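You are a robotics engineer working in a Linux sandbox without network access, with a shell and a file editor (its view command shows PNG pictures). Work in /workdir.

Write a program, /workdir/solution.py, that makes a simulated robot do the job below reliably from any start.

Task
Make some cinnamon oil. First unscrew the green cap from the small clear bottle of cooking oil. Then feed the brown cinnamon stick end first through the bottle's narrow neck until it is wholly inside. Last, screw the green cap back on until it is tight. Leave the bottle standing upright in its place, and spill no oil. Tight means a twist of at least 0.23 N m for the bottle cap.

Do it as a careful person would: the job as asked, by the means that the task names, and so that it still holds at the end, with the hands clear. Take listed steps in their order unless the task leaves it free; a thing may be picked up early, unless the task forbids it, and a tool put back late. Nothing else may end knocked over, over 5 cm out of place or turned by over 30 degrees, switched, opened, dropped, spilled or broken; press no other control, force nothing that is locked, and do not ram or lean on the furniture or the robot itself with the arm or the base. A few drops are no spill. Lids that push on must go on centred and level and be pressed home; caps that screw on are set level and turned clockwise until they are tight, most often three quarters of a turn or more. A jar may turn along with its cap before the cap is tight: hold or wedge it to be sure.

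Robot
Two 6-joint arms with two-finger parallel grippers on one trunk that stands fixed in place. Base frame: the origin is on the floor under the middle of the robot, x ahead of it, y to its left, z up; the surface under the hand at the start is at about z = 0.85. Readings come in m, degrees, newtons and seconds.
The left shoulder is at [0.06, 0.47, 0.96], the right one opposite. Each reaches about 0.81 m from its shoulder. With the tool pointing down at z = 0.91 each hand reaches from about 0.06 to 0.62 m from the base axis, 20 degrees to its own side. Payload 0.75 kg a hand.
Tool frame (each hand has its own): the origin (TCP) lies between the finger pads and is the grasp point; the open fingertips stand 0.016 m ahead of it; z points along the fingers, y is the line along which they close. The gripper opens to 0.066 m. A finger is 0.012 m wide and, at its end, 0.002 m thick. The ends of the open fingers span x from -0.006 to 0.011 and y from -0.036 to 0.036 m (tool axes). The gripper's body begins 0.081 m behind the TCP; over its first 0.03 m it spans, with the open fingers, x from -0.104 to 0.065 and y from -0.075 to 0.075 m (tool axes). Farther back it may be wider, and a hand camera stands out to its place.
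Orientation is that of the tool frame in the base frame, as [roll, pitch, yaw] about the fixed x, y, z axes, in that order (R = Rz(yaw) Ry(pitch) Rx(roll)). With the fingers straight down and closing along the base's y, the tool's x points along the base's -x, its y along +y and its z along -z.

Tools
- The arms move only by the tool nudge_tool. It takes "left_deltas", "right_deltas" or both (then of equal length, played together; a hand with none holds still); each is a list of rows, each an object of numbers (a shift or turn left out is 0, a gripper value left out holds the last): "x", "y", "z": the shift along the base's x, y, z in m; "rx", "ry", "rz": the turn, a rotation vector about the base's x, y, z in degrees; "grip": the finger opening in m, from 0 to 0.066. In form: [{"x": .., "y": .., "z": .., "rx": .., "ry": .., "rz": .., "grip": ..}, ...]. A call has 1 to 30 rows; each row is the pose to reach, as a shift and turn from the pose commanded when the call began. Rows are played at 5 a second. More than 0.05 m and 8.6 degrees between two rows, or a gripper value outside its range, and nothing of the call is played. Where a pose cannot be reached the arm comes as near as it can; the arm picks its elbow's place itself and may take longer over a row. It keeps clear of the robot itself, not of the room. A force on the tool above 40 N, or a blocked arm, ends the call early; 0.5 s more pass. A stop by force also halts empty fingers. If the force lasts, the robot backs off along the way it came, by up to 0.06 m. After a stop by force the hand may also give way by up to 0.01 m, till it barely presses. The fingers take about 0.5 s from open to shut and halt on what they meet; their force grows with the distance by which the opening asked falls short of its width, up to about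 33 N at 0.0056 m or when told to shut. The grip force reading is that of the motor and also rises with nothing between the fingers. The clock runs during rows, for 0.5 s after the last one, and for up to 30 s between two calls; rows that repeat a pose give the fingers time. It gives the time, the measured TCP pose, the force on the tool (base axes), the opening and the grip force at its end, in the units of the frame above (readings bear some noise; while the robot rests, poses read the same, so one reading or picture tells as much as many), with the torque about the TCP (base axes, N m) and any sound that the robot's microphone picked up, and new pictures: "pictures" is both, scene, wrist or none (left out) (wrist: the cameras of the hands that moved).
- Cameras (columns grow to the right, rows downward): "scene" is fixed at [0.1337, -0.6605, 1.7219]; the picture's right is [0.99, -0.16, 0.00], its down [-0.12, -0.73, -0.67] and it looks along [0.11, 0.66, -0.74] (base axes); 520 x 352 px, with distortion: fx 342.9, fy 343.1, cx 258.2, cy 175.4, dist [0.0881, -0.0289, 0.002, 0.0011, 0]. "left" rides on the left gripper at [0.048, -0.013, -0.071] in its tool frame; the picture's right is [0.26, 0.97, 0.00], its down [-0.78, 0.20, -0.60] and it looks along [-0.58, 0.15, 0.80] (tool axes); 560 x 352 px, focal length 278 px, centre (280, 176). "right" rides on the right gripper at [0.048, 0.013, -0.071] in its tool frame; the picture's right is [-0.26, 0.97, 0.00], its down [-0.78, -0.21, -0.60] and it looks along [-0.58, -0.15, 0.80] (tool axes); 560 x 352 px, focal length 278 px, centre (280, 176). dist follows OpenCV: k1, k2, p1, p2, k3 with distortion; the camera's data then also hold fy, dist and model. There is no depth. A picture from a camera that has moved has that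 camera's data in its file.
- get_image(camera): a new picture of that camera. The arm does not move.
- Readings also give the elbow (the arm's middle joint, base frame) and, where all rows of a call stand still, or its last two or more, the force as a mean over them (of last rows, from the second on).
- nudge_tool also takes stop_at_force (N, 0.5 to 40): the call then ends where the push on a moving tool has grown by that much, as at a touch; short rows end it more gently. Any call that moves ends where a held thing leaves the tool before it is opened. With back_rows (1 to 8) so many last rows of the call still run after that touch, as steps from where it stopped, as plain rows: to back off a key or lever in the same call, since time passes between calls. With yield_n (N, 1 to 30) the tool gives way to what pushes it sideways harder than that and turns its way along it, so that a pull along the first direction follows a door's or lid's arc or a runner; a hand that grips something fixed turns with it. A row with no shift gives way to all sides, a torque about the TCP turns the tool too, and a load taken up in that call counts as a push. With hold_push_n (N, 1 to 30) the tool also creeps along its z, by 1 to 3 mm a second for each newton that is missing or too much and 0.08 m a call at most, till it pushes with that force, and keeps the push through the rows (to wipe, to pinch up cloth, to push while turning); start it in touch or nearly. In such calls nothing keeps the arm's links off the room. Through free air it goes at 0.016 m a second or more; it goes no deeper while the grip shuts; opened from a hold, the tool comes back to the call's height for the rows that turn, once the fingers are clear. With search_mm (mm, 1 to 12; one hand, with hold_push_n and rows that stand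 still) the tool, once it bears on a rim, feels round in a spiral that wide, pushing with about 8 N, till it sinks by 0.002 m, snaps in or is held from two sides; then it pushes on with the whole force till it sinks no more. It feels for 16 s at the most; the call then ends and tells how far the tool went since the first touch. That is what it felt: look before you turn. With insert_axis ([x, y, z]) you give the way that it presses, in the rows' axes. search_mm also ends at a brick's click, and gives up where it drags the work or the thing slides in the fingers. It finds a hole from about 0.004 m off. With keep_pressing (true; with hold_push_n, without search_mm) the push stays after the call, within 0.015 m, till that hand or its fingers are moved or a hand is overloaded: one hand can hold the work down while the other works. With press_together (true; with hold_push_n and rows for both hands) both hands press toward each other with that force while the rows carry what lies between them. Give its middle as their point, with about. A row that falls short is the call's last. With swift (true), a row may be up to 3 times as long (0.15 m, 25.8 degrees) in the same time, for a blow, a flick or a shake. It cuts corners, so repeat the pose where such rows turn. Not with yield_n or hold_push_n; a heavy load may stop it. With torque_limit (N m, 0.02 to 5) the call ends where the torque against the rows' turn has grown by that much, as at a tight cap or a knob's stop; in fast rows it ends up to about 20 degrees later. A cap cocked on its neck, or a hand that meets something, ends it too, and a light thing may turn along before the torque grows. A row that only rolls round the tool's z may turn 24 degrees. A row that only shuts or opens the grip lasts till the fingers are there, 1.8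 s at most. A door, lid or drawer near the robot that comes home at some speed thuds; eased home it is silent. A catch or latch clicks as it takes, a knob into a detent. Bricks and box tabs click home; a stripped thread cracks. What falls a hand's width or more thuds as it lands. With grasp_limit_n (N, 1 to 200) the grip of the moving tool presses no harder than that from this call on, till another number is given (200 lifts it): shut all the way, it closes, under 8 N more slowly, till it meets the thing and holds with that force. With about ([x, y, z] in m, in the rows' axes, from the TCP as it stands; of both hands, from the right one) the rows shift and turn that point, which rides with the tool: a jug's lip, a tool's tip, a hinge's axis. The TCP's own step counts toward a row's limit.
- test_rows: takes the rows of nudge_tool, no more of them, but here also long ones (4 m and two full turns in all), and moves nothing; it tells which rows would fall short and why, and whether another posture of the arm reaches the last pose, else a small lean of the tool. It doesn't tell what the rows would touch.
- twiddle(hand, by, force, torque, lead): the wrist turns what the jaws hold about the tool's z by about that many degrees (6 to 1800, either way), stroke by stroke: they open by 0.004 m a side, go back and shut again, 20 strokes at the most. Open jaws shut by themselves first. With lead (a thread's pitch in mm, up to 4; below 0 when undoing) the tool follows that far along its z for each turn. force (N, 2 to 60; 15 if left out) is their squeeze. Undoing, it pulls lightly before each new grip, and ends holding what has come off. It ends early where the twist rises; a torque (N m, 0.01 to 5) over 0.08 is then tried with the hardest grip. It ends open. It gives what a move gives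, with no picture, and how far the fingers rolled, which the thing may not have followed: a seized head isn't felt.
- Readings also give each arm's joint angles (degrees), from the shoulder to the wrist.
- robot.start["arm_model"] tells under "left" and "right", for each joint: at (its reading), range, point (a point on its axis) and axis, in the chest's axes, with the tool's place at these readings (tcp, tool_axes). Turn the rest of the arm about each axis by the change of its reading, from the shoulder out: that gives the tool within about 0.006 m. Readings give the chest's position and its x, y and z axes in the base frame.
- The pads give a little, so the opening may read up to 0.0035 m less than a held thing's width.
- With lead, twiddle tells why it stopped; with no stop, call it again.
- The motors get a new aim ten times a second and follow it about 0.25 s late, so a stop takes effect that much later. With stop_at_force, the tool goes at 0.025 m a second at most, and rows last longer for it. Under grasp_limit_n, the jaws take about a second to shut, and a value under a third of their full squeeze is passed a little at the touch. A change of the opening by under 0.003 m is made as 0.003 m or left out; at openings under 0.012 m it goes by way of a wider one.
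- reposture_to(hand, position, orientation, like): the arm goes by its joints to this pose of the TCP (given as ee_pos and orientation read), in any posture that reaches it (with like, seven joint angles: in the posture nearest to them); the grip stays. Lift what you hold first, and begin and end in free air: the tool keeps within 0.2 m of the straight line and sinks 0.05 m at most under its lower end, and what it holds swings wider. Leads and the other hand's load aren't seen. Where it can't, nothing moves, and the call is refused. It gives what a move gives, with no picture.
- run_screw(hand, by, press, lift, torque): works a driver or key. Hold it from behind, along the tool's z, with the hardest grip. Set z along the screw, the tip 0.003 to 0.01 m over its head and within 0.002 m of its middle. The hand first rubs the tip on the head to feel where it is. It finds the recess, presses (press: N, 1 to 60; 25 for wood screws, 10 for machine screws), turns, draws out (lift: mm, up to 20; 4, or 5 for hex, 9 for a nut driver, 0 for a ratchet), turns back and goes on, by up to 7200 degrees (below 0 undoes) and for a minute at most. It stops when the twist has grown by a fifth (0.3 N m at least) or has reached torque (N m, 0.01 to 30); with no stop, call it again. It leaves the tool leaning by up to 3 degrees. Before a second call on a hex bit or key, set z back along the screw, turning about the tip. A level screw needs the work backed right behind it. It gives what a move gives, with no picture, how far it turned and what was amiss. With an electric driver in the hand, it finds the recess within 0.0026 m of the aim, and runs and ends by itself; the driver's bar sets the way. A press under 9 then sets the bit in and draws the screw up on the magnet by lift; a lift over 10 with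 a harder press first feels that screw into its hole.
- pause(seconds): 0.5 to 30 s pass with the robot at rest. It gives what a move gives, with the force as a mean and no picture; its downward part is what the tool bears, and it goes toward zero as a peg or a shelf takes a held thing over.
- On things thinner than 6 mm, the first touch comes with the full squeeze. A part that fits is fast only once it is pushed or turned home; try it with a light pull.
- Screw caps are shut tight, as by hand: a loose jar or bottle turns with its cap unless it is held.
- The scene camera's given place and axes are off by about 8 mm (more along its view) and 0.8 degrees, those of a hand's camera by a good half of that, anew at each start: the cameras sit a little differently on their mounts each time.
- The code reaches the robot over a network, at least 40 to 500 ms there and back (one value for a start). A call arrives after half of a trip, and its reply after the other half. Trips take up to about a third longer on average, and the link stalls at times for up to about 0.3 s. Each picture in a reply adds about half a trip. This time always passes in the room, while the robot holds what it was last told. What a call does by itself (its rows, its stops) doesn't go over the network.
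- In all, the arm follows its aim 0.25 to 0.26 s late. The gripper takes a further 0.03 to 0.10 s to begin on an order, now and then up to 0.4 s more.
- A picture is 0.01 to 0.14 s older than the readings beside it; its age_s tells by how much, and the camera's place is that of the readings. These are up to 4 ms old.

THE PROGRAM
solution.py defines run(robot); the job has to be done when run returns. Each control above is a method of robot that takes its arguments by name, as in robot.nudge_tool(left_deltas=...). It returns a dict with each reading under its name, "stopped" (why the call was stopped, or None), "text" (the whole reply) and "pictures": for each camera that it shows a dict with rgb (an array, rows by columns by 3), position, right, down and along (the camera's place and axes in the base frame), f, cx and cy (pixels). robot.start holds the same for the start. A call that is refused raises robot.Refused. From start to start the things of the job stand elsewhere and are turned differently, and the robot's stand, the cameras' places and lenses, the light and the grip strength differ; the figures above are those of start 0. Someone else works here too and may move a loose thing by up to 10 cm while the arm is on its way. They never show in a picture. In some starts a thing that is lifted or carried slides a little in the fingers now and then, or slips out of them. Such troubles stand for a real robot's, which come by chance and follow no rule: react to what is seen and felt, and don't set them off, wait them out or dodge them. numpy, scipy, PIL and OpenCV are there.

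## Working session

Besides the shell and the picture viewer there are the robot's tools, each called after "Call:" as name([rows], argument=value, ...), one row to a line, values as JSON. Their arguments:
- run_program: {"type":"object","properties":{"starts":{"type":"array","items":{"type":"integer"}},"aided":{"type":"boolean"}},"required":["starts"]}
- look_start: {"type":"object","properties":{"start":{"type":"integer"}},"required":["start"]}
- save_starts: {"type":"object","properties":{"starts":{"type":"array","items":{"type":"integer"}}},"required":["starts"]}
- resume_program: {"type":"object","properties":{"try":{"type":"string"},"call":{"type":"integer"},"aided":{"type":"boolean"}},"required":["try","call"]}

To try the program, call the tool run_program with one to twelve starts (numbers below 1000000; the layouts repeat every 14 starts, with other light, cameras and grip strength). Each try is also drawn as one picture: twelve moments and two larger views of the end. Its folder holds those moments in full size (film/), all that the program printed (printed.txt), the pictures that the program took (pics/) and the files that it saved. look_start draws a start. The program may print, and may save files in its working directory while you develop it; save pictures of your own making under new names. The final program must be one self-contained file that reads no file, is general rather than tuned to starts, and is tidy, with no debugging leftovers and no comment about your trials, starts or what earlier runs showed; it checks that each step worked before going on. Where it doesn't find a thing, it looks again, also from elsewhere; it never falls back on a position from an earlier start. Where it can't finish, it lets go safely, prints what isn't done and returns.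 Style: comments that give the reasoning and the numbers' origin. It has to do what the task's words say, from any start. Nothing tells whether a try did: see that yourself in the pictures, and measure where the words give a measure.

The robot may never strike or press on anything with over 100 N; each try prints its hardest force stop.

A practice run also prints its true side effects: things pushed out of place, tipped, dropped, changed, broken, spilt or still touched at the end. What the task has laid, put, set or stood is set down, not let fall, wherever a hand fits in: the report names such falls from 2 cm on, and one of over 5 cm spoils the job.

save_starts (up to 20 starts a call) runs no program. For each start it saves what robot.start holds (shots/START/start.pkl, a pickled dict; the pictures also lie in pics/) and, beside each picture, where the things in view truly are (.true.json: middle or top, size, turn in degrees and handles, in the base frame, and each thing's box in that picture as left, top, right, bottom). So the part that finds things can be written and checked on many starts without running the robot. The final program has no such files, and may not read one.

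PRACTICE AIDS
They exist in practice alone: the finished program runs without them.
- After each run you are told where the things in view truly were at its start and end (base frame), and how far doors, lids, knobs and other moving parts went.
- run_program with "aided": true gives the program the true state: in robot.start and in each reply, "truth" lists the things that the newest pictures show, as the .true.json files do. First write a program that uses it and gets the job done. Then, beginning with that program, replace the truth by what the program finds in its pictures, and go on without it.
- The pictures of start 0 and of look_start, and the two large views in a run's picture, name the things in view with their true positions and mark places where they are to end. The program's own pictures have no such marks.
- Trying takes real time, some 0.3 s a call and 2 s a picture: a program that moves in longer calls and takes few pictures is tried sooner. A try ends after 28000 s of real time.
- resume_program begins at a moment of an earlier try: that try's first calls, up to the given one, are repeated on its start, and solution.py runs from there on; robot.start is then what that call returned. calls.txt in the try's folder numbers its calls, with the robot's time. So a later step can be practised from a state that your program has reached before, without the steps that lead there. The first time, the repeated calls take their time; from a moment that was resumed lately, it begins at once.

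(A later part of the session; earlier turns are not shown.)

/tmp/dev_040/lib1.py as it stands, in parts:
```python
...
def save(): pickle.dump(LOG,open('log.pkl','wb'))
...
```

```bash
cd /workdir; python3 - <<'E'
from PIL import Image, ImageDraw
sel={102:['106_left','116_left','124_right'],105:['135_left','141_left','149_right'],106:['142_left','146_left','155_right'],107:['158_left','167_left','175_right'],109:['152_left','157_left','165_right'],110:['179_left','183_left','191_right']}
W,H=420,264
M=Image.new('RGB',(W*3,H*6))
for r,(s,ps) in enumerate(sel.items()):
    for c,p in enumerate(ps):
        im=Image.open(f'runs/040_start{s}/pics/{p}.png').convert('RGB').resize((W,H))
        ImageDraw.Draw(im).text((4,4),f'{s} {p}',fill=(255,255,0))
        M.paste(im,(c*W,r*H))
M.save('/tmp/m_feed.png')
E
sed -n 520,1050p solution.py
```

```text
    i, j = np.unravel_index(np.argmax(score), score.shape)
    top, way, normal = lines[i, j, 0], ways[i, 0, 0], normals[i, 0, 0]
    if score[i, j] < 0.06:
        return None
    # The end is where the middle line stops looking like the stick.
    steps = np.arange(0, length + 0.025 * scale, 0.5)
    brown = sum(sample(image, top + way * steps[:, None] + k * half * normal) for k in (-0.4, 0, 0.4)) / 3
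    own = np.median(brown[steps < 0.6 * length])
    reach = steps[np.argmax(np.cumsum(np.minimum(brown, own) - own / 2))]
    # Its two edges give the middle line to a fraction of a pixel.
    steps = np.linspace(0.05, 0.92, 24) * reach
    line, normals = top + way * steps[:, None], np.tile(normal, (24, 1))
    one, rise = find_edges(-image, line + half * normal, normals, 4)
    other, fall = find_edges(-image, line - half * normal, -normals, 4)
    offsets, used = ((one + other) / 2 - line) @ normal, np.minimum(rise, fall) > 0.1 * own
    if used.sum() < 8:
        return None
    a, b = least_squares(lambda x: softened((x[0] + x[1] * steps / reach - offsets)[used], 0.5), [0.0, 0.0]).x
    return np.array([top + a * normal, top + reach * way + (a + b) * normal])


def stick_inside(view, bottle):
    """Whether a view from below shows the stick afloat in the open bottle: against the
    ceiling, its top stands out of the oil into the shoulder, and the neck is clear."""
    red = redness(view.smooth())
    sideways = flat(heading_of(bottle - view.origin) + 90)
    row = at_height(bottle, RING_Z) + np.linspace(-0.016, 0.016, 17)[:, None, None] * sideways
    shoulder, neck = (sample(red, view.project(row + np.linspace(*heights, 10)[:, None] * UP))
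                      for heights in ((-0.038, -0.026), (0.01, 0.026)))
    brown = np.median([shoulder, neck]) + 0.08        # the stick covers less than half of either
    return np.mean(shoulder > brown) > 0.06 and np.mean(neck > brown) < 0.15

# ---------------------------------------------------------------- the arms

JOINTS = [0, 1, 3, 4, 5, 6]     # the third of the seven readings belongs to no joint
STILL = 0.04                    # degrees; a smaller move of a joint is left out
# The hand in its tool frame: the body with its camera and the wrist; and a finger, from its pad outward.
BODY = np.array([*product(np.linspace(-0.104, 0.07, 6), np.linspace(-0.075, 0.075, 5), (-0.081, -0.13)),
                 *product((-0.04, 0.04), (-0.04, 0.04), (-0.17, -0.22))])
FINGER = np.array([[x, y, z] for x in (-0.01, 0.015) for y, z in ((0.003, 0.016), (0.017, -0.015), (0.03, -0.05))])


class Link:
    """The robot, and its newest readings."""

    def __init__(self, robot):
        self.robot, self.reading, self.arms = robot, robot.start, []

    def call(self, control, **arguments):
        try:
            reply = getattr(self.robot, control)(**arguments)
        except self.robot.Refused as refusal:
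            raise Refusal(f"the robot refused {control}: {refusal}") from None
        if "left_ee_pos" in reply:
            self.reading = reply
        if reply["stopped"]:
            for arm in self.arms:
                arm.aim = arm.joints()      # a stop makes the measured poses the commanded ones
            raise Trouble(reply["stopped"])
        return reply

    def scene(self):
        return View(self.call("get_image", camera="scene")["pictures"]["scene"])


class Arm:
    """One arm. All poses are true ones, as far as the calibration knows them: the
    joints' zeros are off by up to 4 degrees, which is most of the readings' error."""

    def __init__(self, link, hand):
        self.link, self.hand = link, hand
        link.arms.append(self)
        start = link.robot.start
        model, chest = start["arm_model"][hand], np.array(start["chest position"])
        self.home = np.array(model["at"])[JOINTS]
        self.limits = np.array(model["range"])[JOINTS]
        self.pivots = np.array(model["point"])[JOINTS] + chest
        self.axes = unit(np.array(model["axis"])[JOINTS])
        self.tcp = np.array(model["tcp"]) + chest
        self.tool_axes = Rotation.from_matrix(np.array(model["tool_axes"]).T).as_matrix()
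        self.shoulder = self.pivots[1]
        self.hand_sign = np.sign(self.axes[0, 2])       # the two arms mirror each other
        self.zero, self.shift, self.mount_shift = np.zeros(6), np.zeros(3), np.zeros(3)
        self.load = np.zeros((0, 3))                    # points of a held thing, in the tool frame
        self.aim = self.joints()                        # the joint angles last commanded
        self.learnt = np.zeros((2, 6))                  # corrections to band() in the present posture
        picture = View(start["pictures"][hand])
        p, R = self.read_pose()
        self.mount = R.T @ (picture.origin - p), Rotation.from_matrix(R.T @ picture.axes).as_matrix()

    # ---- kinematics

    def chain(self, q):
        """Tool place and axes, and each joint's pivot and axis, at joint angles q."""
        R, t, pivots, axes = np.eye(3), np.zeros(3), [], []
        for pivot, axis, step in zip(self.pivots, self.axes, turn(self.axes * (q - self.home)[:, None])):
            pivots.append(R @ pivot + t)
            axes.append(R @ axis)
            t = t + R @ (pivot - step @ pivot)
            R = R @ step
        return R @ self.tcp + t, R @ self.tool_axes, np.array(pivots), np.array(axes)

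    def _gap(self, q, p, R):
        """Pose error at q (a radian counts as the hand's length, 0.2 m) and its Jacobian per degree."""
        here, axes_here, pivots, axes = self.chain(q)
        gap = np.r_[p - here, 0.2 * np.radians(turn_of(R @ axes_here.T))]
        return gap, np.radians(np.vstack([np.cross(axes, here - pivots).T, 0.2 * axes.T]))

    def solve_near(self, p, R, q):
        """Joint readings, found from q on, at which the tool truly has this pose; or None."""
        for _ in range(40):
            gap, J = self._gap(q + self.zero, p - self.shift, R)
            if np.linalg.norm(gap) < 3e-5:
                return q
            step = np.linalg.solve(J.T @ J + 3e-9 * np.eye(6), J.T @ gap)
            q = np.clip(q + step * min(1, 25 / np.abs(step).max()), self.limits[:, 0] + 2, self.limits[:, 1] - 2)
        return None

    def solve(self, p, R):
        """As solve_near, in the posture whose forearm is least rolled; where that is
        nearly a tie, in the one whose wrist is bent as at the start."""
        waist = self.heading(p) * self.hand_sign
        found = [self.solve_near(p, R, np.array([waist, 10, 90, roll, pitch, spin], float))
                 for roll, pitch, spin in ((0, 60, 0), (0, -50, 0), (0, 60, 140), (0, 60, -140),
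                                           (0, -50, 140), (0, -50, -140))]
        return min((q for q in found if q is not None), default=None,
                   key=lambda q: abs(q[3]) + 0.1 * abs(q[5]) + 50 * (q[4] < 0))

    def shape(self):
        """Points all over the hand and what it holds, in the tool frame."""
        finger = FINGER + [0, self.opening() / 2, 0]
        return np.vstack([BODY, finger, finger * [1, -1, 1], self.load])

    def hull(self, q):
        """The same points at joint readings q."""
        p, R = self.pose(q)
        return p + self.shape() @ R.T

    def heading(self, p):
        return heading_of(p - self.shoulder)

    # ---- readings

    def read(self, name):
        return self.link.reading[f"{self.hand}_{name}"]

    def read_pose(self):
        R = Rotation.from_euler("xyz", self.read("orientation"), degrees=True).as_matrix()
        return np.array(self.read("ee_pos")), R

    def joints(self):
        """The joint readings; the finer reading of the tool's pose undoes their rounding."""
        q = np.array(self.read("joint angles"))[JOINTS]
        gap, J = self._gap(q, *self.read_pose())
        return q + np.linalg.solve(J.T @ J + 1e-5 * np.eye(6), J.T @ gap)

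    def pose(self, q=None):
        p, R = self.chain((self.joints() if q is None else q) + self.zero)[:2]
        return p + self.shift, R

    def opening(self):
        return self.read("gripper_width")

    def grips(self, widths):
        return widths[0] < self.opening() < widths[1] and self.read("gripper_force") > 5

    def view(self, picture, q):
        p, R = self.pose(q)
        return View(picture, p + R @ (self.mount[0] + self.mount_shift), R @ self.mount[1])

    def picture(self, grip=None):
        """A picture at rest, and the joint readings."""
        self.play([self.command(self.joints())] * (1 if grip is None else 3), grip, pictures="wrist")
        return self.link.reading["pictures"][self.hand], self.joints()

    def look(self):
        return self.view(*self.picture())

    # ---- moves

    def band(self, q):
        """How far the command must lie from each joint to get it moving down and up its range: friction
        and sag hold it until then. The figures are measured means; the shoulder's sag grows with the reach."""
        reach = np.linalg.norm((self.chain(q)[0] - self.shoulder)[:2])
        return np.array([[-0.13, -0.5 - 2.9 * reach, -0.7, -0.2, -0.36, -0.18], [0.13, -0.25, 0.0, 0.2, 0.12, 0.18]])

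    def command(self, q, way=0.0):
        """The command that brings joints moving `way` to q. One that is to stay is held
        midway in its band: at the edge it would creep on by half a millimetre a second."""
        low, high = self.band(q) + self.learnt
        return q + np.where(way > STILL, high, np.where(way < -STILL, low, (low + high) / 2))

    def play(self, aims, grip=None, **options):
        """Commands these joint angles one after the other, in rows short of the limits of 0.05 m and 8.6 degrees."""
        steps = []
        for before, aim in zip([self.aim] + aims, aims):
            (p0, R0), (p, R) = self.chain(before)[:2], self.chain(aim)[:2]
            count = int(max(np.linalg.norm(p - p0) / 0.045, np.linalg.norm(turn_of(R @ R0.T)) / 8.3)) + 1
            steps += list(np.linspace(before, aim, count + 1)[1:])
        for first in range(0, len(steps), 30):
            p0, R0 = self.chain(self.aim)[:2]
            rows = []
            for self.aim in steps[first:first + 30]:
                p, R = self.chain(self.aim)[:2]
                rows.append(dict(zip(("x", "y", "z", "rx", "ry", "rz"), map(float, np.r_[p - p0, turn_of(R @ R0.T)]))))
            if grip is not None:
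                rows[0]["grip"] = grip
            self.link.call("nudge_tool", **{f"{self.hand}_deltas": rows}, **options)

    def line(self, p, R, step):
        """Joint readings along the straight way to a pose, `step` m or 6 degrees apart."""
        q = self.joints()
        p0, R0 = self.pose(q)
        rotation = turn_of(R @ R0.T)
        count = int(np.ceil(max(np.linalg.norm(p - p0) / step, np.linalg.norm(rotation) / 6, 1e-6)))
        path = [q]
        for share in np.arange(1, count + 1) / count:
            q = self.solve_near(p0 + share * (p - p0), turn(share * rotation) @ R0, q)
            if q is None:
                raise Trouble(f"the {self.hand} hand cannot reach {np.round(p, 3)} on a straight way")
            path.append(q)

    def glide(self, p, R, step=0.02, free=False, **options):
        """Moves straight to a pose, once. After a `free` move, one that touched nothing, it notes
        how far each joint stayed behind its command: that depends on posture and load."""
        path = self.line(p, R, step)
        ways = [path[-1] - path[0]] * (len(path) - 1) if len(path) < 6 else 3 * np.diff(path, axis=0)
        aims = [self.command(q, way) for q, way in zip(path[1:], ways)]
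        self.play(aims + aims[-1:] * 3 + [self.command(path[-1])], **options)
        if free:
            q = self.joints()
            behind = np.clip(aims[-1] - q - self.band(q), -1.6, 1.6)
            self.learnt = np.where([ways[-1] < -STILL, ways[-1] > STILL], behind, self.learnt)

    def off(self, p, R):
        here, axes = self.pose()
        return np.linalg.norm(p - here), np.linalg.norm(turn_of(R @ axes.T))

    def move(self, p, R, within=0.003, tries=5, **options):
        """Moves straight to a pose in free air and corrects until the readings are there."""
        for _ in range(tries):
            far, turned = self.off(p, R)
            if far < within and turned < max(0.5, 400 * within):
                return
            self.glide(p, R, free=True, **options)
        if self.off(p, R)[0] > within + 0.006:
            raise Trouble(f"the {self.hand} hand did not get to {np.round(p, 3)}")

    def travel(self, q, splits=2):
        """Goes by the joints to the readings q: straight rows stall where the wrist is stretched out."""
        self.learnt = np.zeros((2, 6))
        aim = np.clip(self.command(q, q - self.joints()), *self.limits.T)
        p, R = self.chain(aim)[:2]
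        with warnings.catch_warnings():
            warnings.simplefilter("ignore")     # a level tool is in gimbal lock; any of its angle triples will do
            orientation = Rotation.from_matrix(R).as_euler("xyz", degrees=True)
        try:
            self.link.call("reposture_to", hand=self.hand, position=p.tolist(), orientation=orientation.tolist(),
                           like=np.insert(aim, 2, 0.0).tolist())
        except Refusal:
            if not splits:
                raise
            # A wide swing is refused, but its parts are not. Don't stop where the wrist is stretched out.
            stops = np.linspace(self.joints(), q, 7)[[3, 2, 4]]
            for stop in (max(stops, key=lambda stop: min(abs(stop[4]), 15)), q):
                self.travel(stop, splits - 1)
            return
        self.aim = aim
        if self.off(*self.pose(q))[0] > 0.03:
            raise Trouble(f"the {self.hand} arm did not arrive")

    def grip(self, opening, force=None):
        """Opens or shuts the fingers where the hand is."""
        limit = {} if force is None else {"grasp_limit_n": force}
        self.play([self.aim] * 4, grip=opening, **limit)

    def lean(self, shift):
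        """Has the hand press on what it touches, as if to move on by `shift`."""
        q = self.joints()
        p, R = self.pose(q)
        goal = self.line(p + shift, R, 1.0)[-1]
        self.play([self.command(goal, goal - q)])

    def twist(self, by, step):
        """Turns the downward hand about its own axis, anticlockwise from above, rising with the thread."""
        aims = []
        for turned in np.linspace(0, by, int(np.ceil(abs(by) / step)) + 1)[1:]:
            q = self.aim + [0, 0, 0, 0, 0, turned]
            p, R = self.pose(q)
            aims.append(self.solve_near(p + UP * PITCH * turned / 360, R, q))
        if any(aim is None for aim in aims):
            raise Trouble(f"the {self.hand} wrist cannot turn any farther")
        self.play(aims + aims[-1:] * 2)

    # ---- calibration

    def calibrate(self, sightings, known=None):
        """Finds the joints' zeros from sightings [(joint readings, cap's middle in camera axes)]
        of one standing cap. Gives that cap's middle and the worst misfit, in standard errors.
        The wrist's zeros may be some 3 degrees off, those of the big joints under 1."""
        def misfit(x):
            gaps = []
            for q, seen in sightings:
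                p, R = self.chain(q + x[:6])[:2]
                gap = ((at_height(x[9:11], CAP_Z) - p - x[6:9]) @ R - self.mount[0] - x[11:]) @ self.mount[1] - seen
                distance, way = np.linalg.norm(seen), unit(seen)
                # Sideways a picture is good to a pixel; the distance comes from the size, to 2 %.
                gaps.append((gap - way * (gap @ way)) / (0.0004 + 0.002 * distance)
                            + way * (gap @ way) / (0.001 + 0.013 * distance))
            place = np.zeros(2) if known is None else (x[9:11] - known[:2]) / 0.002
            sideways = 1e-4 if known is None else 0.008
            return np.concatenate(gaps + [x[:6] / [0.6, 0.8, 0.8, 3, 3, 3], x[6:9] / [sideways, sideways, 0.004],
                                          place, x[11:] / 0.0007])
        p, R = self.pose(sightings[-1][0])
        guess = np.r_[self.zero, self.shift, (p + R @ (self.mount[0] + self.mount[1] @ sightings[-1][1]))[:2], 0, 0, 0]
        fit = least_squares(misfit, guess, x_scale=np.r_[np.ones(6), np.full(8, 0.005)])
        self.zero, self.shift, self.mount_shift = fit.x[:6], fit.x[6:9], fit.x[11:]
        return at_height(fit.x[9:], CAP_Z), np.linalg.norm(fit.fun[:3 * len(sightings)].reshape(-1, 3), axis=1).max()


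# ---------------------------------------------------------------- the job

# Spots on the counter's bare front, chosen by the arms' reach.
WORK = np.array([0.33, 0.12, CAP_Z])        # the left hand reaches the cap from above here, the right one from the side
ASIDE = np.array([0.45, -0.15, CAP_Z])      # a second spot for the bottle, should it be in a hand's way at the first
HANDY = np.array([0.33, -0.06, COUNTER])    # here the right hand can take the stick, clear of both
SPARE = np.array([0.33, 0.32, COUNTER])     # before the left arm, to put the cap down
TIPPING = np.array([0.29, 0.20, COUNTER])   # with the bottle away, the left hand has room to swing here

GRIP_Z = COUNTER + 0.085                    # the bottle's straight wall, under its shoulder
CAP_DEPTH = 0.006                           # the cap's middle this far beyond the TCP keeps the fingertips off the ring
PINCH = np.array([0.004, 0, 0.0115])        # the stick lies here in the tool frame, between the last 9 mm of the pads
STUB = 0.018                                # this much of it stands out behind them, so that a small slide is no loss
STICK_VIEW = np.array([-0.024, 0, 0.07])    # with its middle here in the tool frame, the camera sees the whole stick
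# Openings that tell that the fingers hold a thing: its width, less up to 3.5 mm that the pads give.
BOTTLE_GRIP, CAP_GRIP, STICK_GRIP = (0.044, 0.056), (0.026, 0.034), (0.007, 0.017)
TIGHT = 0.30                                # N m; the 0.23 asked for, and the scatter of the wrist's friction
SPIN = 168.0                                # the last joint's range is 175 degrees either way

# Places to look from: degrees aside from the straight reach, pitch, roll, and the thing's x and z in the tool frame.
RIGHT_VIEWS = [(0, 50, 0, -0.04, 0.17), (0, 50, 70, -0.015, 0.10), (0, 50, -70, -0.015, 0.10),
               (22, 10, 0, -0.04, 0.13), (-22, 10, 0, -0.04, 0.13), (0, 5, 0, -0.06, 0.15)]
LEFT_VIEWS = [(0, 55, 0, -0.04, 0.16), (25, 55, 0, -0.01, 0.09), (-25, 55, 0, -0.01, 0.09),
              (0, 90, 0, 0, 0.10), (0, 90, 110, 0, 0.05), (0, 90, -110, 0, 0.05)]
STICK_VIEWS = [(aside, 75, 0, -0.04, 0.17) for aside in (0, 25, -25, 0)]


def grazing(R):
    """The TCP's height at which the fingers' lowest corner is 1 mm off the counter."""
    return COUNTER + 0.001 - (R @ [0.0093, 0, 0.016])[2]


def stick_line(middle, way):
    return middle + np.linspace(-0.5, 0.5, 5)[:, None] * STICK_L * way


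class Job:
    def __init__(self, robot):
        self.link = Link(robot)
        self.left, self.right = Arm(self.link, "left"), Arm(self.link, "right")
        self.bottle = None          # where the bottle stands now, at the height of its shut cap
        self.place = None           # where it belongs
        self.shut = True            # whether the cap is on it
        self.stick_seen = []        # where the stick lay when last seen
        self.hung = None            # where it was last to hang upright
        self.stick = None           # once picked up: its free end and its direction in the right hand's frame
        self.cap_depth = CAP_DEPTH  # how far beyond the left TCP the held cap's middle is; None if it is held askew
        self.first_scene = View(robot.start["pictures"]["scene"])

    # ---- getting about

    def beside_bottle(self, points):
        """The points' least distance from the bottle."""
        if self.bottle is None:
            return 1.0
        beside = np.linalg.norm(points[:, :2] - self.bottle[:2], axis=1) - BOTTLE_R
        return np.hypot(np.maximum(beside, 0), np.maximum(points[:, 2] - CAP_Z - CAP_H / 2, 0)).min()

    def clearance(self, arm, q, other=None):
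        """The hand's least distance from the counter, the bottle and the other hand's points."""
        points = arm.hull(q)
        apart = 1.0 if other is None else cdist(points, other).min() - 0.02
        return min(points[:, 2].min() - COUNTER, self.beside_bottle(points), apart)

    def go(self, arm, q):
        """Goes to the joint readings q, by way of raised postures if the hand would else pass too near something."""
        partner = self.right if arm is self.left else self.left
        other, here = partner.hull(partner.joints()), arm.joints()
        routes = [[q]]
        for rise in (0.05, 0.10, 0.16):
            vias = []
            for end in (here, q):
                p, R = arm.pose(end)
                vias.append(arm.solve_near(p + rise * (UP - 0.6 * flat(arm.heading(p))), R, end))
            routes += [route + [q] for route in (vias[:1], vias[1:], vias) if all(via is not None for via in route)]
        enough = min(0.03, self.clearance(arm, here, other), self.clearance(arm, q, other)) - 0.003

        def room(route):
            return min(enough, *(self.clearance(arm, a + share * (b - a), other)
                                 for a, b in zip([here] + route, route) for share in np.linspace(0, 1, 16)))
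        route = next((route for route in routes if room(route) >= enough), None) or max(routes, key=room)
        if room(route) < min(enough, 0.008) or self.beside_bottle(arm.hull(q)) < 0.005:
            raise Trouble(f"there is no free way for the {arm.hand} hand")
        for stop in route:
            arm.travel(stop)

    def reach(self, arm, p, R):
        q = arm.solve(p, R)
        if q is None:
            raise Trouble(f"the {arm.hand} hand cannot reach {np.round(p, 3)}")
        self.go(arm, q)

    def face(self, arm, target, aside, pitch, roll, x, z):
        """Brings the target before the hand's camera, with a flatter hand where it is far off."""
        for flatter in range(0, 50, 8):
            R = tool(arm.heading(target) + aside, max(pitch - flatter, 0), roll)
            q = arm.solve(target - R @ [x, 0, z], R)
            if q is not None and self.beside_bottle(arm.hull(q)) > 0.015:
                self.go(arm, q)
                return True
        return False

    def withdraw(self, arm, by=0.075):
        """Opens the hand and, if it is at the bottle or the counter, backs it off along its fingers."""
        if arm.opening() < OPEN - 0.005:
            arm.grip(OPEN)
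        arm.load = np.zeros((0, 3))
        p, R = arm.pose()
        if p[2] < COUNTER + 0.045 or self.beside_bottle(p[None]) < 0.028:
            arm.move(p - by * R[:, 2], R, 0.008, step=0.012)

    def lay_down(self, arm, spot, pitch=85):
        """Puts what the hand holds on the counter. The hand is turned a little aside, since
        slanting straight at the spot it would have its wrist stretched out, where it cannot steer."""
        R = tool(arm.heading(spot) - 30, pitch)
        p = at_height(spot, grazing(R) + 0.001)
        self.reach(arm, p + 0.05 * UP, R)
        arm.move(p + 0.012 * UP, R, step=0.008)
        arm.glide(p, R, step=0.004)
        self.withdraw(arm, 0.05)

    def empty_right_hand(self):
        """Frees the right hand of the bottle or the stick, from wherever a move has ended."""
        arm = self.right
        p, R = arm.pose()
        if arm.grips(STICK_GRIP):
            # It may hang in the neck: draw it out upward first.
            if p[2] > MOUTH_Z and self.beside_bottle(at_height(p, COUNTER)[None]) < 0.02:
                arm.move(at_height(p, MOUTH_Z + STICK_L + 0.01), R, 0.006, step=0.006)
            self.lay_down(arm, HANDY)
        self.withdraw(arm)

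    def sweep(self, arm):
        """The hand camera's views from all over its half of the counter."""
        for heading, distance in ((45, 0.33), (75, 0.33), (70, 0.55), (45, 0.55), (20, 0.5), (10, 0.3)):
            spot = at_height(arm.shoulder, COUNTER + 0.08) + distance * flat(-heading * np.sign(arm.shoulder[1]))
            if self.face(arm, spot, 0, 72, 0, -0.04, 0.24):
                yield arm.look()

    def search(self, arm, finder):
        """What `finder` finds in the scene camera's pictures, then in the hand's. The arm may have been
        hiding the thing from the scene camera, so that looks again after each move."""
        yield from finder(self.link.scene())
        yield from finder(self.first_scene)
        for view in self.sweep(arm):
            yield from finder(view)
            yield from finder(self.link.scene())

    # ---- calibration

    def check_cameras(self):
        for arm in (self.left, self.right):
            pictures = []
            for opening in (0.045, OPEN):
                pictures.append((arm.picture(grip=opening)[0], arm.opening()))
            origin, axes, agree = fit_mount(pictures, *arm.mount)
            if agree > 0.5:
                arm.mount = origin, axes

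    def cap_near(self, view, near, within):
        """The clearest cap in the picture that is at a shut bottle's height and up to `within` from `near`; or None."""
        return next((cap for cap in caps_in(view)
                     if abs(cap[2] - CAP_Z) < 0.04 and np.linalg.norm((cap - near)[:2]) < within), None)

    def survey(self, arm, cap, views, known=None):
        """Looks at the cap from several sides, which calibrates the arm and places the cap; None if
        it isn't there. Views that don't agree mean that the bottle was moved in between: begin anew."""
        for _ in range(3):
            sightings, worst = [], 0
            for number, place in enumerate(views):
                if not self.face(arm, cap, *place):
                    continue
                picture, q = arm.picture()
                view = arm.view(picture, q)
                seen = self.cap_near(view, cap, 0.15)
                if seen is None:
                    if number == 0 or len(sightings) < number - 1:
                        return None
                    continue
                before = arm.zero, arm.shift, arm.mount_shift
                sightings.append((q, view.local(seen)))
                cap, worst = arm.calibrate(sightings, known)
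                if worst > 5:
                    (arm.zero, arm.shift, arm.mount_shift), cap = before, at_height(seen, CAP_Z)
                self.bottle = cap
                if worst > 5:
                    break
            if worst <= 5 and len(sightings) >= 3:
                return cap
        return None

    # ---- the bottle

    def find_bottle(self):
        if self.shut:
            for self.bottle in self.search(self.right, lambda view: cap_spots(view, CAP_Z)):
                if self.survey(self.right, self.bottle, RIGHT_VIEWS) is not None:
                    return
        else:       # the ring is too thin for the scene camera
            for view in self.sweep(self.right):
                ring = find_ring(view, view.on_level(view.centre, RING_Z), 0.12)
                if ring is not None:
                    self.bottle = at_height(ring, CAP_Z)
                    return
        raise Trouble("the oil bottle was not found")

    def face_bottle(self):
        """Lines the open right hand up before the standing bottle, and gives that last view of it. The
        fingers clear it by only 6 mm a side, so this goes on till a look no longer changes the aim."""
        arm, seen = self.right, self.bottle
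```

View /tmp/m_feed.png

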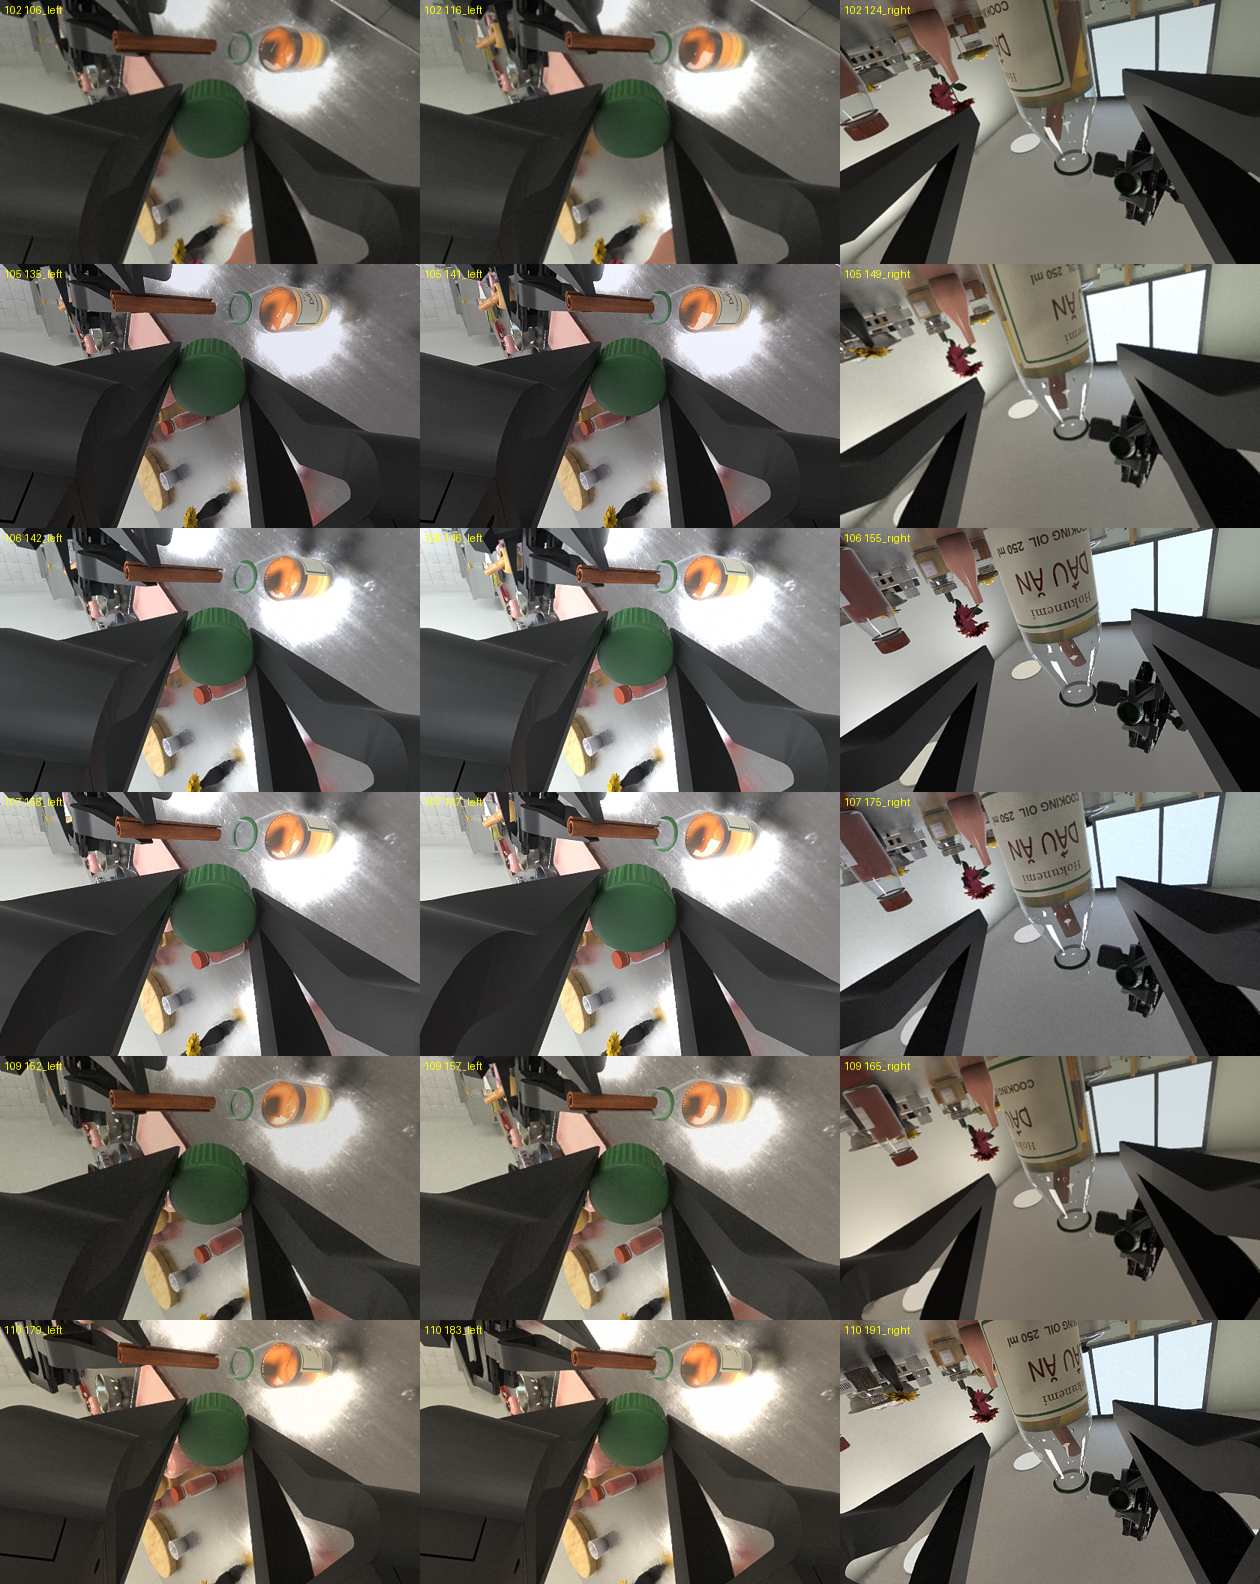

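```bash
cd /workdir; sed -n 1050,1570p solution.py
```

```text
        arm, seen = self.right, self.bottle
        self.empty_right_hand()
        for _ in range(8):
            if seen is None:
                self.find_bottle()
            R = tool(arm.heading(self.bottle), 5)
            before = at_height(self.bottle, GRIP_Z) - 0.065 * R[:, 2]
            if np.any(np.array(arm.off(before, R)) > [0.025, 5]):
                self.reach(arm, before, R)
            arm.move(before, R, 0.0015, tries=3)
            view = arm.look()
            seen = self.cap_near(view, self.bottle, 0.15) if self.shut else find_ring(view, self.bottle, 0.03)
            if seen is not None:
                moved, self.bottle = np.linalg.norm((seen - self.bottle)[:2]), at_height(seen, CAP_Z)
                if moved < 0.004:
                    return view
        raise Trouble("the oil bottle is not where it was seen")

    def hold_bottle(self):
        """Grips the bottle from the side, once the right hand faces it."""
        arm = self.right
        R = tool(arm.heading(self.bottle), 5)
        arm.move(at_height(self.bottle, GRIP_Z) + 0.002 * R[:, 2], R, 0.0015, tries=3, step=0.008)
        arm.grip(0.0, 200)
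        if not arm.grips(BOTTLE_GRIP):
            raise Trouble("the fingers did not close on the bottle")
        if self.place is None:
            self.place = self.bottle

    def set_bottle_down(self, held):
        """Goes down in small steps till the hand stays behind because the bottle, whose middle
        is at `held` in the tool frame, stands. Gives how far above the counter that is."""
        arm = self.right
        p, R = arm.pose()
        for height in np.arange(p[2] - 0.004, GRIP_Z - (R @ held)[2] - 0.009, -0.004):
            arm.glide(at_height(p, height), R, step=0.004)
            if arm.pose()[0][2] > height + 0.007:
                break
        middle = arm.pose()[0] + R @ held
        self.bottle = at_height(middle, CAP_Z)
        return middle[2] - GRIP_Z

    def carry_bottle(self, goal):
        """Carries the held bottle towards the goal, 15 mm over the counter: too low to fall over from. Once it has
        slid in the fingers it would drag and tip, so it is looked at every 40 mm and set down if it has."""
        arm, start = self.right, at_height(self.bottle, GRIP_Z)
        view = arm.look()
        wall, (p, R0) = wall_pixels(view, start), arm.pose()
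        held = R0.T @ (start - p)
        for end in (goal, start):
            try:
                count = int(np.linalg.norm((end - self.bottle)[:2]) / 0.04) + 2
                for stage in np.linspace(at_height(self.bottle, GRIP_Z), at_height(end, GRIP_Z), count):
                    R = turn(UP * (arm.heading(stage) - arm.heading(start))) @ R0
                    arm.move(stage - R @ held + 0.015 * UP, R, 0.004, step=0.01)
                    before, view = view, arm.look()
                    if likeness(before, view, wall) < 0.4:
                        break
            finally:
                height = self.set_bottle_down(held)
            # On the bare counter it stands within 2 mm of its height. Higher, though it has not slid,
            # it has met something and would topple when let go: then it goes back.
            if height < 0.004 or likeness(before, arm.look(), wall) < 0.4:
                break
        if end is start:
            raise Trouble("something lies where the bottle is to stand")

    def bring_bottle(self, goal):
        """Sees to it that the bottle stands at the goal, and leaves the right hand facing it."""
        for _ in range(12):
            view = self.face_bottle()
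            if np.linalg.norm((self.bottle - goal)[:2]) < 0.012:
                return view
            self.hold_bottle()
            self.carry_bottle(goal)
        raise Trouble("the bottle could not be carried")

    def fetch_bottle(self):
        self.bring_bottle(WORK)
        if self.survey(self.left, self.bottle, LEFT_VIEWS, self.bottle) is None:
            raise Trouble("the left hand's camera does not see the cap")

    def return_bottle(self):
        self.go(self.left, self.left.home)
        self.bring_bottle(self.place)
        self.go(self.right, self.right.home)

    # ---- the cap

    def over_bottle(self, height, spin):
        """Brings the left hand straight down over the bottle, with its last joint at `spin`; gives its axes."""
        arm, p = self.left, self.bottle + height * UP
        q = arm.solve(p, tool(arm.heading(p), 90))
        if q is None:
            raise Trouble("the left hand cannot reach the bottle from above")
        q[5] = spin
        self.go(arm, q)
        return arm.pose(q)[1]

    def cap_in_fingers(self, z):
        """The middle of the cap at height z, in the frame of the left hand whose open fingers are round it."""
        view = self.left.look()
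        p, R = self.left.pose()
        cap, _, share = fit_cap(view, at_height(p, z), play=1e-4)
        if share < 0.5:
            raise Trouble("the cap is not between the left hand's fingers")
        return R.T @ (cap - p)

    def grip_cap(self, z, spin):
        """Grips the cap at height z on the bottle, if it is there, with the wrist at `spin` and right on the wrist's
        axis: else turning would drag the bottle round. Seen before and after a half turn, that axis lies midway."""
        arm = self.left
        self.withdraw(arm, 0.04)
        R = self.over_bottle(0.04, spin - np.sign(spin) * 180)
        seen = self.cap_near(arm.look(), self.bottle, 0.03)
        if seen is None:
            return False
        arm.move(at_height(seen, z + CAP_DEPTH), R, 0.0015, tries=3, step=0.008)
        first = self.cap_in_fingers(z)
        arm.play([arm.aim + [0, 0, 0, 0, 0, np.sign(spin) * 180]])
        off = self.cap_in_fingers(z)
        aim, R = at_height((first + off) / 2, CAP_DEPTH), R @ turn([0, 0, 180])
        for _ in range(6):
            if np.all(np.abs(off - aim) < [0.0007, 0.0007, 0.0015]):
                break
            arm.glide(arm.pose()[0] + R @ (off - aim), R, free=True)
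            off = self.cap_in_fingers(z)
        arm.grip(0.0, 200)
        if not arm.grips(CAP_GRIP):
            raise Trouble("the fingers did not close on the cap")
        return True

    def unscrew(self):
        arm = self.left
        if not self.right.grips(BOTTLE_GRIP):
            self.face_bottle()
            self.hold_bottle()
        lifted = arm.grips(CAP_GRIP) and arm.pose()[0][2] > CAP_Z + 0.03
        if not lifted and self.grip_cap(CAP_Z, -SPIN):
            arm.twist(30, 4)        # slowly while it is tight
            arm.twist(SPIN - arm.aim[5], 8)
            # A light pull tells whether it is off: else the hand stays down or the bottle comes along.
            (p, R), bottle_height = arm.pose(), self.right.pose()[0][2]
            arm.glide(p + 0.014 * UP, R, step=0.003)
            risen, dragged = arm.pose()[0][2] - p[2], self.right.pose()[0][2] - bottle_height
            if risen - dragged < 0.006:
                arm.glide(p, R, step=0.003)
                raise Trouble("the cap has not come off")
            arm.move(p + 0.06 * UP, R, 0.005, step=0.008)
        if find_ring(arm.look(), self.bottle, 0.015) is None:
            raise Trouble("the open neck is not seen")
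        self.shut, self.cap_depth = False, CAP_DEPTH

    def held_cap(self, view):
        """The middle of the held cap's open side and the cap's axis, in the left hand's frame."""
        p, R = self.left.pose()
        for deeper in (0, 0.005, 0.01):     # it may have slid towards the fingertips
            cap, axis, share = fit_cap(view, p + R @ [0, 0, self.cap_depth + deeper], -R[:, 2])
            if share > 0.7:
                self.cap_depth = (cap - p) @ R[:, 2]
                return (cap - CAP_H / 2 * axis - p) @ R, axis @ R
        raise Trouble("the cap is not seen in the left hand")

    def set_cap_on(self):
        """Sets the cap level on the neck and lets it go. It has about 1 mm of play there, so the hand's camera
        steers it by the ring till it hovers close over the mouth. The bottle is left free to centre itself."""
        arm = self.left
        upright = self.over_bottle(0.065, SPIN)
        hover = 0.012
        for _ in range(24):
            view = arm.look()
            p, R = arm.pose()
            rim, axis = self.held_cap(view)
            ring = find_ring(view, self.bottle, 0.012, play=1e-4, least=0.3)    # the cap hides half of it
            if ring is None:
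                arm.move(self.bottle + 0.065 * UP, upright, 0.005)
                raise Trouble("the open neck is not seen under the cap")
            self.bottle, mouth = at_height(ring, CAP_Z), at_height(ring, MOUTH_Z)
            # Glints on the cap can feign a tilt of up to 7 degrees; only a greater one is real.
            level = swing(upright @ axis, UP) @ upright if angle(axis, -UP) > 8 else upright
            gap = p + R @ rim - mouth
            if np.linalg.norm(gap[:2]) < 0.0007 and gap[2] < 0.0055:
                # Try it 5 mm deep. On the rim it would stay behind, or tilt in the fingers.
                arm.glide(mouth - 0.005 * UP - level @ rim, level, step=0.003)
                rim, axis = self.held_cap(arm.look())
                p, R = arm.pose()
                if (p + R @ rim)[2] < MOUTH_Z - 0.0025 and angle(R @ axis, UP) < 9:
                    arm.glide(mouth - 0.011 * UP - level @ rim, level, step=0.003)
                    self.shut = True
                    self.withdraw(arm, 0.04)
                    return
                arm.glide(at_height(p + R @ rim, MOUTH_Z + 0.008) - R @ rim, R, step=0.004)
            else:
                arm.glide(mouth + hover * UP - level @ rim, level, step=0.008, free=True)
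                hover = 0.004
        raise Trouble("the cap does not go over the neck")

    def find_cap(self):
        """The fallen cap's middle and axis, seen closely by the left hand's camera."""
        def spots(view):
            return cap_spots(view, COUNTER + CAP_H / 2)
        for guess in chain(spots(self.left.look()), self.search(self.left, spots)):
            if self.face(self.left, guess, 0, 55, 0, -0.015, 0.09):
                found = fallen_cap(self.left.look())
                if found is not None:
                    return found
        raise Trouble("the cap has fallen and was not found")

    def regain_cap(self):
        """Picks the fallen cap up, with the bottle out of the way. Over the counter the hand can swing by a quarter
        turn: that tips a cap from open side up onto its side, and from its side over onto its rim."""
        arm, ahead = self.left, self.left.heading(TIPPING)
        self.cap_depth = None
        if arm.grips(CAP_GRIP):
            self.lay_down(arm, SPARE)
        self.withdraw(arm, 0.04)
        self.go(arm, arm.home)
        self.bring_bottle(ASIDE)
        self.go(self.right, self.right.home)
        for _ in range(10):
            cap, axis = self.find_cap()
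            pinch = np.array([0.002, 0, 0.0095])    # an upright hand's fingertips stop 1.5 mm short of the counter
            if not axis[2]:
                axis *= np.sign(axis @ flat(ahead - 90))    # the first tipping leaves its closed side this way
                # Taken with the hand leaning back, it lies nearly flat when let go, and does not roll away.
                R, leave = tool(heading_of(axis), 120), tool(ahead + 90, 40)
                if arm.solve(cap - 0.05 * R[:, 2], R) is None:
                    R = tool(heading_of(axis), 90)
            elif axis[2] < 0 and np.linalg.norm(cap - TIPPING) < 0.04:
                R, leave, pinch = tool(ahead + 90, 40), tool(ahead - 90, 50, 180), PINCH
            else:
                R, leave = tool(arm.heading(cap), 90), tool(ahead, 90)
            p = cap - R @ pinch
            self.reach(arm, p - 0.04 * R[:, 2], R)
            arm.move(p - 0.02 * R[:, 2], R, 0.0015, step=0.008)
            for _ in range(2):
                arm.glide(p, R, step=0.005)
            arm.grip(0.0, 200)
            if arm.grips(CAP_GRIP):
                arm.move(p + 0.04 * UP, R, 0.005, step=0.008)
                if axis[2] > 0:
                    self.cap_depth = pinch[2]
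                    self.go(arm, arm.home)
                    return
                slant = np.radians(angle(leave @ R.T @ axis, UP))
                p = TIPPING + (CAP_R * np.sin(slant) + CAP_H / 2 * abs(np.cos(slant)) + 0.001) * UP - leave @ pinch
                self.reach(arm, p + 0.04 * UP, leave)
                arm.move(p + 0.01 * UP, leave, 0.002, step=0.008)
                arm.glide(p, leave, step=0.004)
            self.withdraw(arm, 0.05)
        raise Trouble("the fallen cap could not be picked up")

    def tighten(self):
        """One clockwise stroke of the wrist. Gives how far it turned and the greatest twist beyond the wrist's
        own friction. The twist builds up over the last 30 degrees of the thread, to about 0.4 N m at its end."""
        arm = self.left
        arm.lean(-0.003 * UP)
        start, readings, since = arm.joints()[5], [], 0
        while arm.aim[5] > -SPIN and since < 28:
            step = 4 if since else 14
            arm.twist(-step, 5)
            readings.append(arm.read("ft_torque")[2])
            twist = readings[-1] - min(np.median(readings), 0.15)
            if twist > 0.45:
                break
            since = since + 4 if twist > 0.12 else 0
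        return start - arm.joints()[5], max(readings[-3:]) - min(np.median(readings), 0.15)

    def screw_on(self):
        if not self.shut and (self.cap_depth is None or not self.left.grips(CAP_GRIP)):
            # It has slipped from the fingers, perhaps onto the neck.
            self.shut = self.cap_near(self.face_bottle(), self.bottle, 0.02) is not None
            if not self.shut:
                self.regain_cap()
        if not self.shut:
            self.bring_bottle(WORK)
            self.set_cap_on()
        self.face_bottle()
        self.hold_bottle()
        turned = 0
        for _ in range(2):
            if not self.grip_cap(CAP_Z + 0.75 * PITCH, SPIN):
                raise Trouble("the cap is not on the neck")
            stroke, twist = self.tighten()
            turned += stroke
            self.withdraw(self.left, 0.04)
            if twist > TIGHT:
                break
        # A cap that binds long before its three quarter turn sits askew; one that never binds has not taken the thread.
        if twist <= TIGHT or turned < 200:
            self.unscrew()
            raise Trouble("the cap has not taken the thread")
        print(f"The cap turned {turned:.0f} degrees and took a twist of {twist:.2f} N m.")

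    # ---- the stick

    def find_stick(self):
        """The stick's middle and direction, or None. The right hand's camera has to see it alike from two
        sides: that sorts out mirror images, and tells whether it lies or stands on end."""
        guesses = chain(self.stick_seen, self.search(self.right, lambda view: sticks_in(view, self.hung)))
        self.stick_seen = []
        for guess, _ in guesses:
            seen = []
            for place in STICK_VIEWS:
                if self.face(self.right, guess, *place):
                    view = self.right.look()
                    self.stick_seen = [stick for stick in (confirmed(stick, view) for stick in seen) if stick]
                    seen = sticks_in(view, self.hung)
                    if self.stick_seen:
                        return self.stick_seen[0]
                    if not seen:
                        break
                    guess = seen[0][0]
        return None

    def stick_grips(self, middle, way):
        """Ways to pinch the stick: their cost, the hand's pose, how far it leans from square to the stick, and
        the direction of the end that stays free; that is None for a grip by the middle, to fetch it nearer."""
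        heading = self.right.heading(middle)
        if way[2]:
            for aside in (0, 20, -20, 40, -40):
                R = tool(heading + aside, 25, 180)      # any flatter, the hand's body would meet the counter
                yield abs(aside), middle + (STICK_L / 2 - STUB) * UP - R @ PINCH, R, 25, -UP
            return
        # Pinched with much lean it would later hang from a steep hand, which hardly reaches the bottle.
        grips = [(4 * abs(lean - 10), lean, 0, STICK_L / 2 - STUB) for lean in (10, 18, 0, 25)]
        # Fingers that close askew swivel the light stick into line.
        grips += [(500 + lean + 2 * abs(skew), lean, skew, 0) for lean in (25, 36, 48) for skew in range(-45, 46, 15)]
        for free in (way, -way):
            for cost, lean, skew, back in grips:
                ahead = heading_of(free) + skew
                R = tool(ahead, 90 - lean)
                p = at_height(middle - back * free - R @ PINCH, grazing(R))
                yield cost + 0.3 * angle(flat(heading), flat(ahead)), p, R, lean, free if back else None

    def stick_grip(self, middle, way):
        """The best of those that the arm can reach, clear of the bottle; or None."""
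        arm = self.right
        if self.beside_bottle(stick_line(middle, way)) < 0.015:
            return None
        for _, p, R, lean, free in sorted(self.stick_grips(middle, way), key=lambda grip: grip[0]):
            if np.linalg.norm(p - 0.2 * R[:, 2] - arm.shoulder) < 0.61:     # a quick test: the wrist's reach
                qs = [arm.solve(at, R) for at in (p, middle - R @ STICK_VIEW)]
                if all(q is not None and q[2] > 30 and self.beside_bottle(arm.hull(q)) > 0.015 for q in qs):
                    return p, R, lean, free
        return None

    def pinch_stick(self):
        """Goes down to the stick and pinches it, unless the last look shows that it has been moved.
        Tells whether it is now held by one end."""
        arm = self.right
        found = self.find_stick()
        grip = found and self.stick_grip(*found)
        if not grip:
            # The bottle may be hiding it, or leave the hand no room beside it.
            near = found[0] if found else WORK
            self.bring_bottle(max((WORK, ASIDE), key=lambda spot: np.linalg.norm(spot - near)))
            raise Trouble("the cinnamon stick was not found within reach")
        (middle, way), (p, R, lean, free) = found, grip
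        self.reach(arm, middle - R @ STICK_VIEW, R)
        shift = (confirmed(found, arm.look()) or found)[0] - middle
        p, middle = p + shift, middle + shift
        arm.move(p - 0.02 * R[:, 2], R, 0.002, grip=0.05, step=0.01)
        if not stick_at(arm.look(), middle, way):
            return False
        for _ in range(2):
            arm.glide(p, R, step=0.005)
        arm.grip(0.0, 15)       # half the full squeeze: rolled bark is brittle
        p, R = arm.pose()
        if not arm.grips(STICK_GRIP):
            return False
        self.stick_seen, arm.load = [], (stick_line(middle, way) - p) @ R
        if free is not None:
            self.stick = R.T @ (middle + STICK_L / 2 * free - p), R.T @ free
        arm.move(p + 0.04 * UP, R, 0.005, step=0.008)
        if free is None:
            self.lay_down(arm, HANDY, 90 - lean)
            self.stick_seen = [(HANDY, way)]
        return free is not None

    def watch(self, aside):
        """Has the left hand's camera look at the bottle's mouth from the side, past the cap in its fingers."""
        if not self.face(self.left, at_height(self.bottle, MOUTH_Z + 0.025), aside, 38, -90, 0, 0.12):
            raise Trouble("the left hand cannot look at the bottle's mouth")

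    def stick_pose(self, height):
        """The right hand's pose that hangs the stick upright with its end `height` over the mouth."""
        tip, way = self.stick
        R = tool(self.right.heading(self.bottle) + 30, 10, 180)
        R = swing(R @ way, -UP) @ R
        return at_height(self.bottle, MOUTH_Z + height) - R @ tip, R

    def sight_stick(self):
        """The held stick as the left camera sees it, in the right hand's frame: the eye, the normal of
        the plane through the stick's middle line, and the ray to its end. The ring places the camera,
        so that all is relative to the mouth."""
        view = self.left.look()
        ring = find_ring(view, self.bottle, 0.015)
        if ring is None:
            raise Trouble("the bottle's mouth is not seen")
        view.origin = view.origin + at_height(self.bottle, RING_Z) - ring
        p, R = self.right.pose()
        tip, way = p + R @ self.stick[0], R @ self.stick[1]
        pixels = hanging_stick(view, tip - 0.05 * way, tip)
        if pixels is None:
            raise Trouble("the stick is not seen over the mouth")
        rays = view.ray(pixels) @ R
        return (view.origin - p) @ R, unit(np.cross(*rays)), rays[1]

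    def place_stick(self, sights):
        """Fits the stick's end and direction in the hand to the sights; gives how far that shifts the end."""
        tip, way = self.stick

        def misfit(x):
            end, gaps = tip + x[:3], []
            for eye, normal, ray in sights:
                # Its middle line is good to half a pixel, its blunt end to three.
                gaps += [(end - eye) @ normal / 0.0003, unit(way + x[3:]) @ normal / 0.01,
                         (end - eye) @ np.cross(normal, ray) / 0.002]
            return np.r_[gaps, x[:3] / 0.01, x[3:] / 0.2]
        x = least_squares(misfit, np.zeros(6), x_scale=0.01).x
        self.stick = tip + x[:3], unit(way + x[3:])
        self.right.load = stick_line(self.stick[0] - STICK_L / 2 * self.stick[1], self.stick[1])
        return np.linalg.norm(x[:3])

    def lower_stick(self):
        """Lowers the stick through the mouth, where it has 4 mm of play all round, as far as the fingers allow.
        Tells whether it went in: on the rim it holds the hand up, and beside the neck the camera shows it."""
        arm = self.right
        arm.move(*self.stick_pose(0.012), 0.0012, step=0.006)
        arm.glide(*self.stick_pose(0.004), step=0.005, free=True)   # takes up the slack of the joints that reverse
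        arm.glide(*self.stick_pose(-0.01), step=0.005)
        eye, normal, _ = self.sight_stick()
        p, R = arm.pose()
        beside = abs(((at_height(self.bottle, MOUTH_Z) - p) @ R - eye) @ normal)
        if beside > 0.007 or arm.off(*self.stick_pose(-0.01))[0] > 0.007:
            return False
        deep = self.stick_pose(0.02 - (self.stick[0] - PINCH) @ self.stick[1])
        arm.glide(*deep, step=0.005)
        return arm.off(*deep)[0] < 0.009

    def feed_stick(self):
        """Hangs the stick over the mouth, looks at it from two sides till it is in line, and lets it in."""
        arm, self.hung = self.right, self.bottle
        p, R = self.stick_pose(0.03)
        # The stick swings wide as the hand turns over, so that ends a hand's width short of the bottle.
        self.reach(arm, p - 0.11 * flat(heading_of(R[:, 2])), R)
        self.watch(-25)
        arm.move(p, R)
        for side in (25, -25) * 4:
            sights = [self.sight_stick()]
            self.watch(side)
            if self.place_stick(sights + [self.sight_stick()]) < 0.003 and self.lower_stick():
                arm.grip(0.04)
                self.withdraw(arm)
                return
            arm.move(*self.stick_pose(0.015), 0.002, step=0.006)
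        raise Trouble("the stick does not go into the neck")

    def put_stick_in(self):
        self.go(self.left, self.left.home)
        view = self.face_bottle()
        # A stick that slipped from the fingers over the mouth may be inside already.
        if self.stick is not None and stick_inside(view, self.bottle):
            return
        for _ in range(8):
            if self.pinch_stick():
                break
            self.withdraw(self.right, 0.03)
        else:
            raise Trouble("the cinnamon stick could not be picked up")
        self.feed_stick()
        if not stick_inside(self.face_bottle(), self.bottle):
            raise Trouble("the cinnamon stick is not seen wholly inside the bottle")

    # ---- giving up

    def empty_left_hand(self):
        if self.left.grips(CAP_GRIP) and not self.shut:
            self.lay_down(self.left, SPARE)
        else:
            self.withdraw(self.left, 0.04)

    def let_go(self):
        """Puts down whatever the hands hold and takes them out of the way."""
        for arm, empty in ((self.left, self.empty_left_hand), (self.right, self.empty_right_hand)):
            with suppress(Trouble):
                empty()
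                self.go(arm, arm.home)


def attempt(step, name):
    """Each step begins by looking at how things stand, so after a setback it can simply be run again."""
    for _ in range(5):
        try:
            step()
            return True
        except (Trouble, ValueError) as trouble:    # the latter from a fit that breaks down on a useless picture
            print(f"Setback in {name}: {trouble}.")
    return False


def run(robot):
    job = Job(robot)
    attempt(job.check_cameras, "checking the cameras")
    opened = attempt(job.fetch_bottle, "fetching the bottle") and attempt(job.unscrew, "unscrewing the cap")
    filled = opened and attempt(job.put_stick_in, "putting the cinnamon stick in")
    # With or without the stick, the bottle is to be shut and put back.
    closed = opened and attempt(job.screw_on, "screwing the cap on")
    if not closed:
        job.let_go()
    returned = job.place is None or attempt(job.return_bottle, "putting the bottle back")
    if not returned:
        job.let_go()
    undone = [name for name, done in (("the cap is not unscrewed", opened), ("the stick is not in the bottle", filled),
                                      ("the cap is not screwed back on tight", closed),
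                                      ("the bottle is not back in its place", returned)) if not done]
    if undone:
        print(f"Not done: {'; '.join(undone)}.")
    else:
        print("Done: the stick is in the oil, the cap is tight and the bottle stands in its place.")
```

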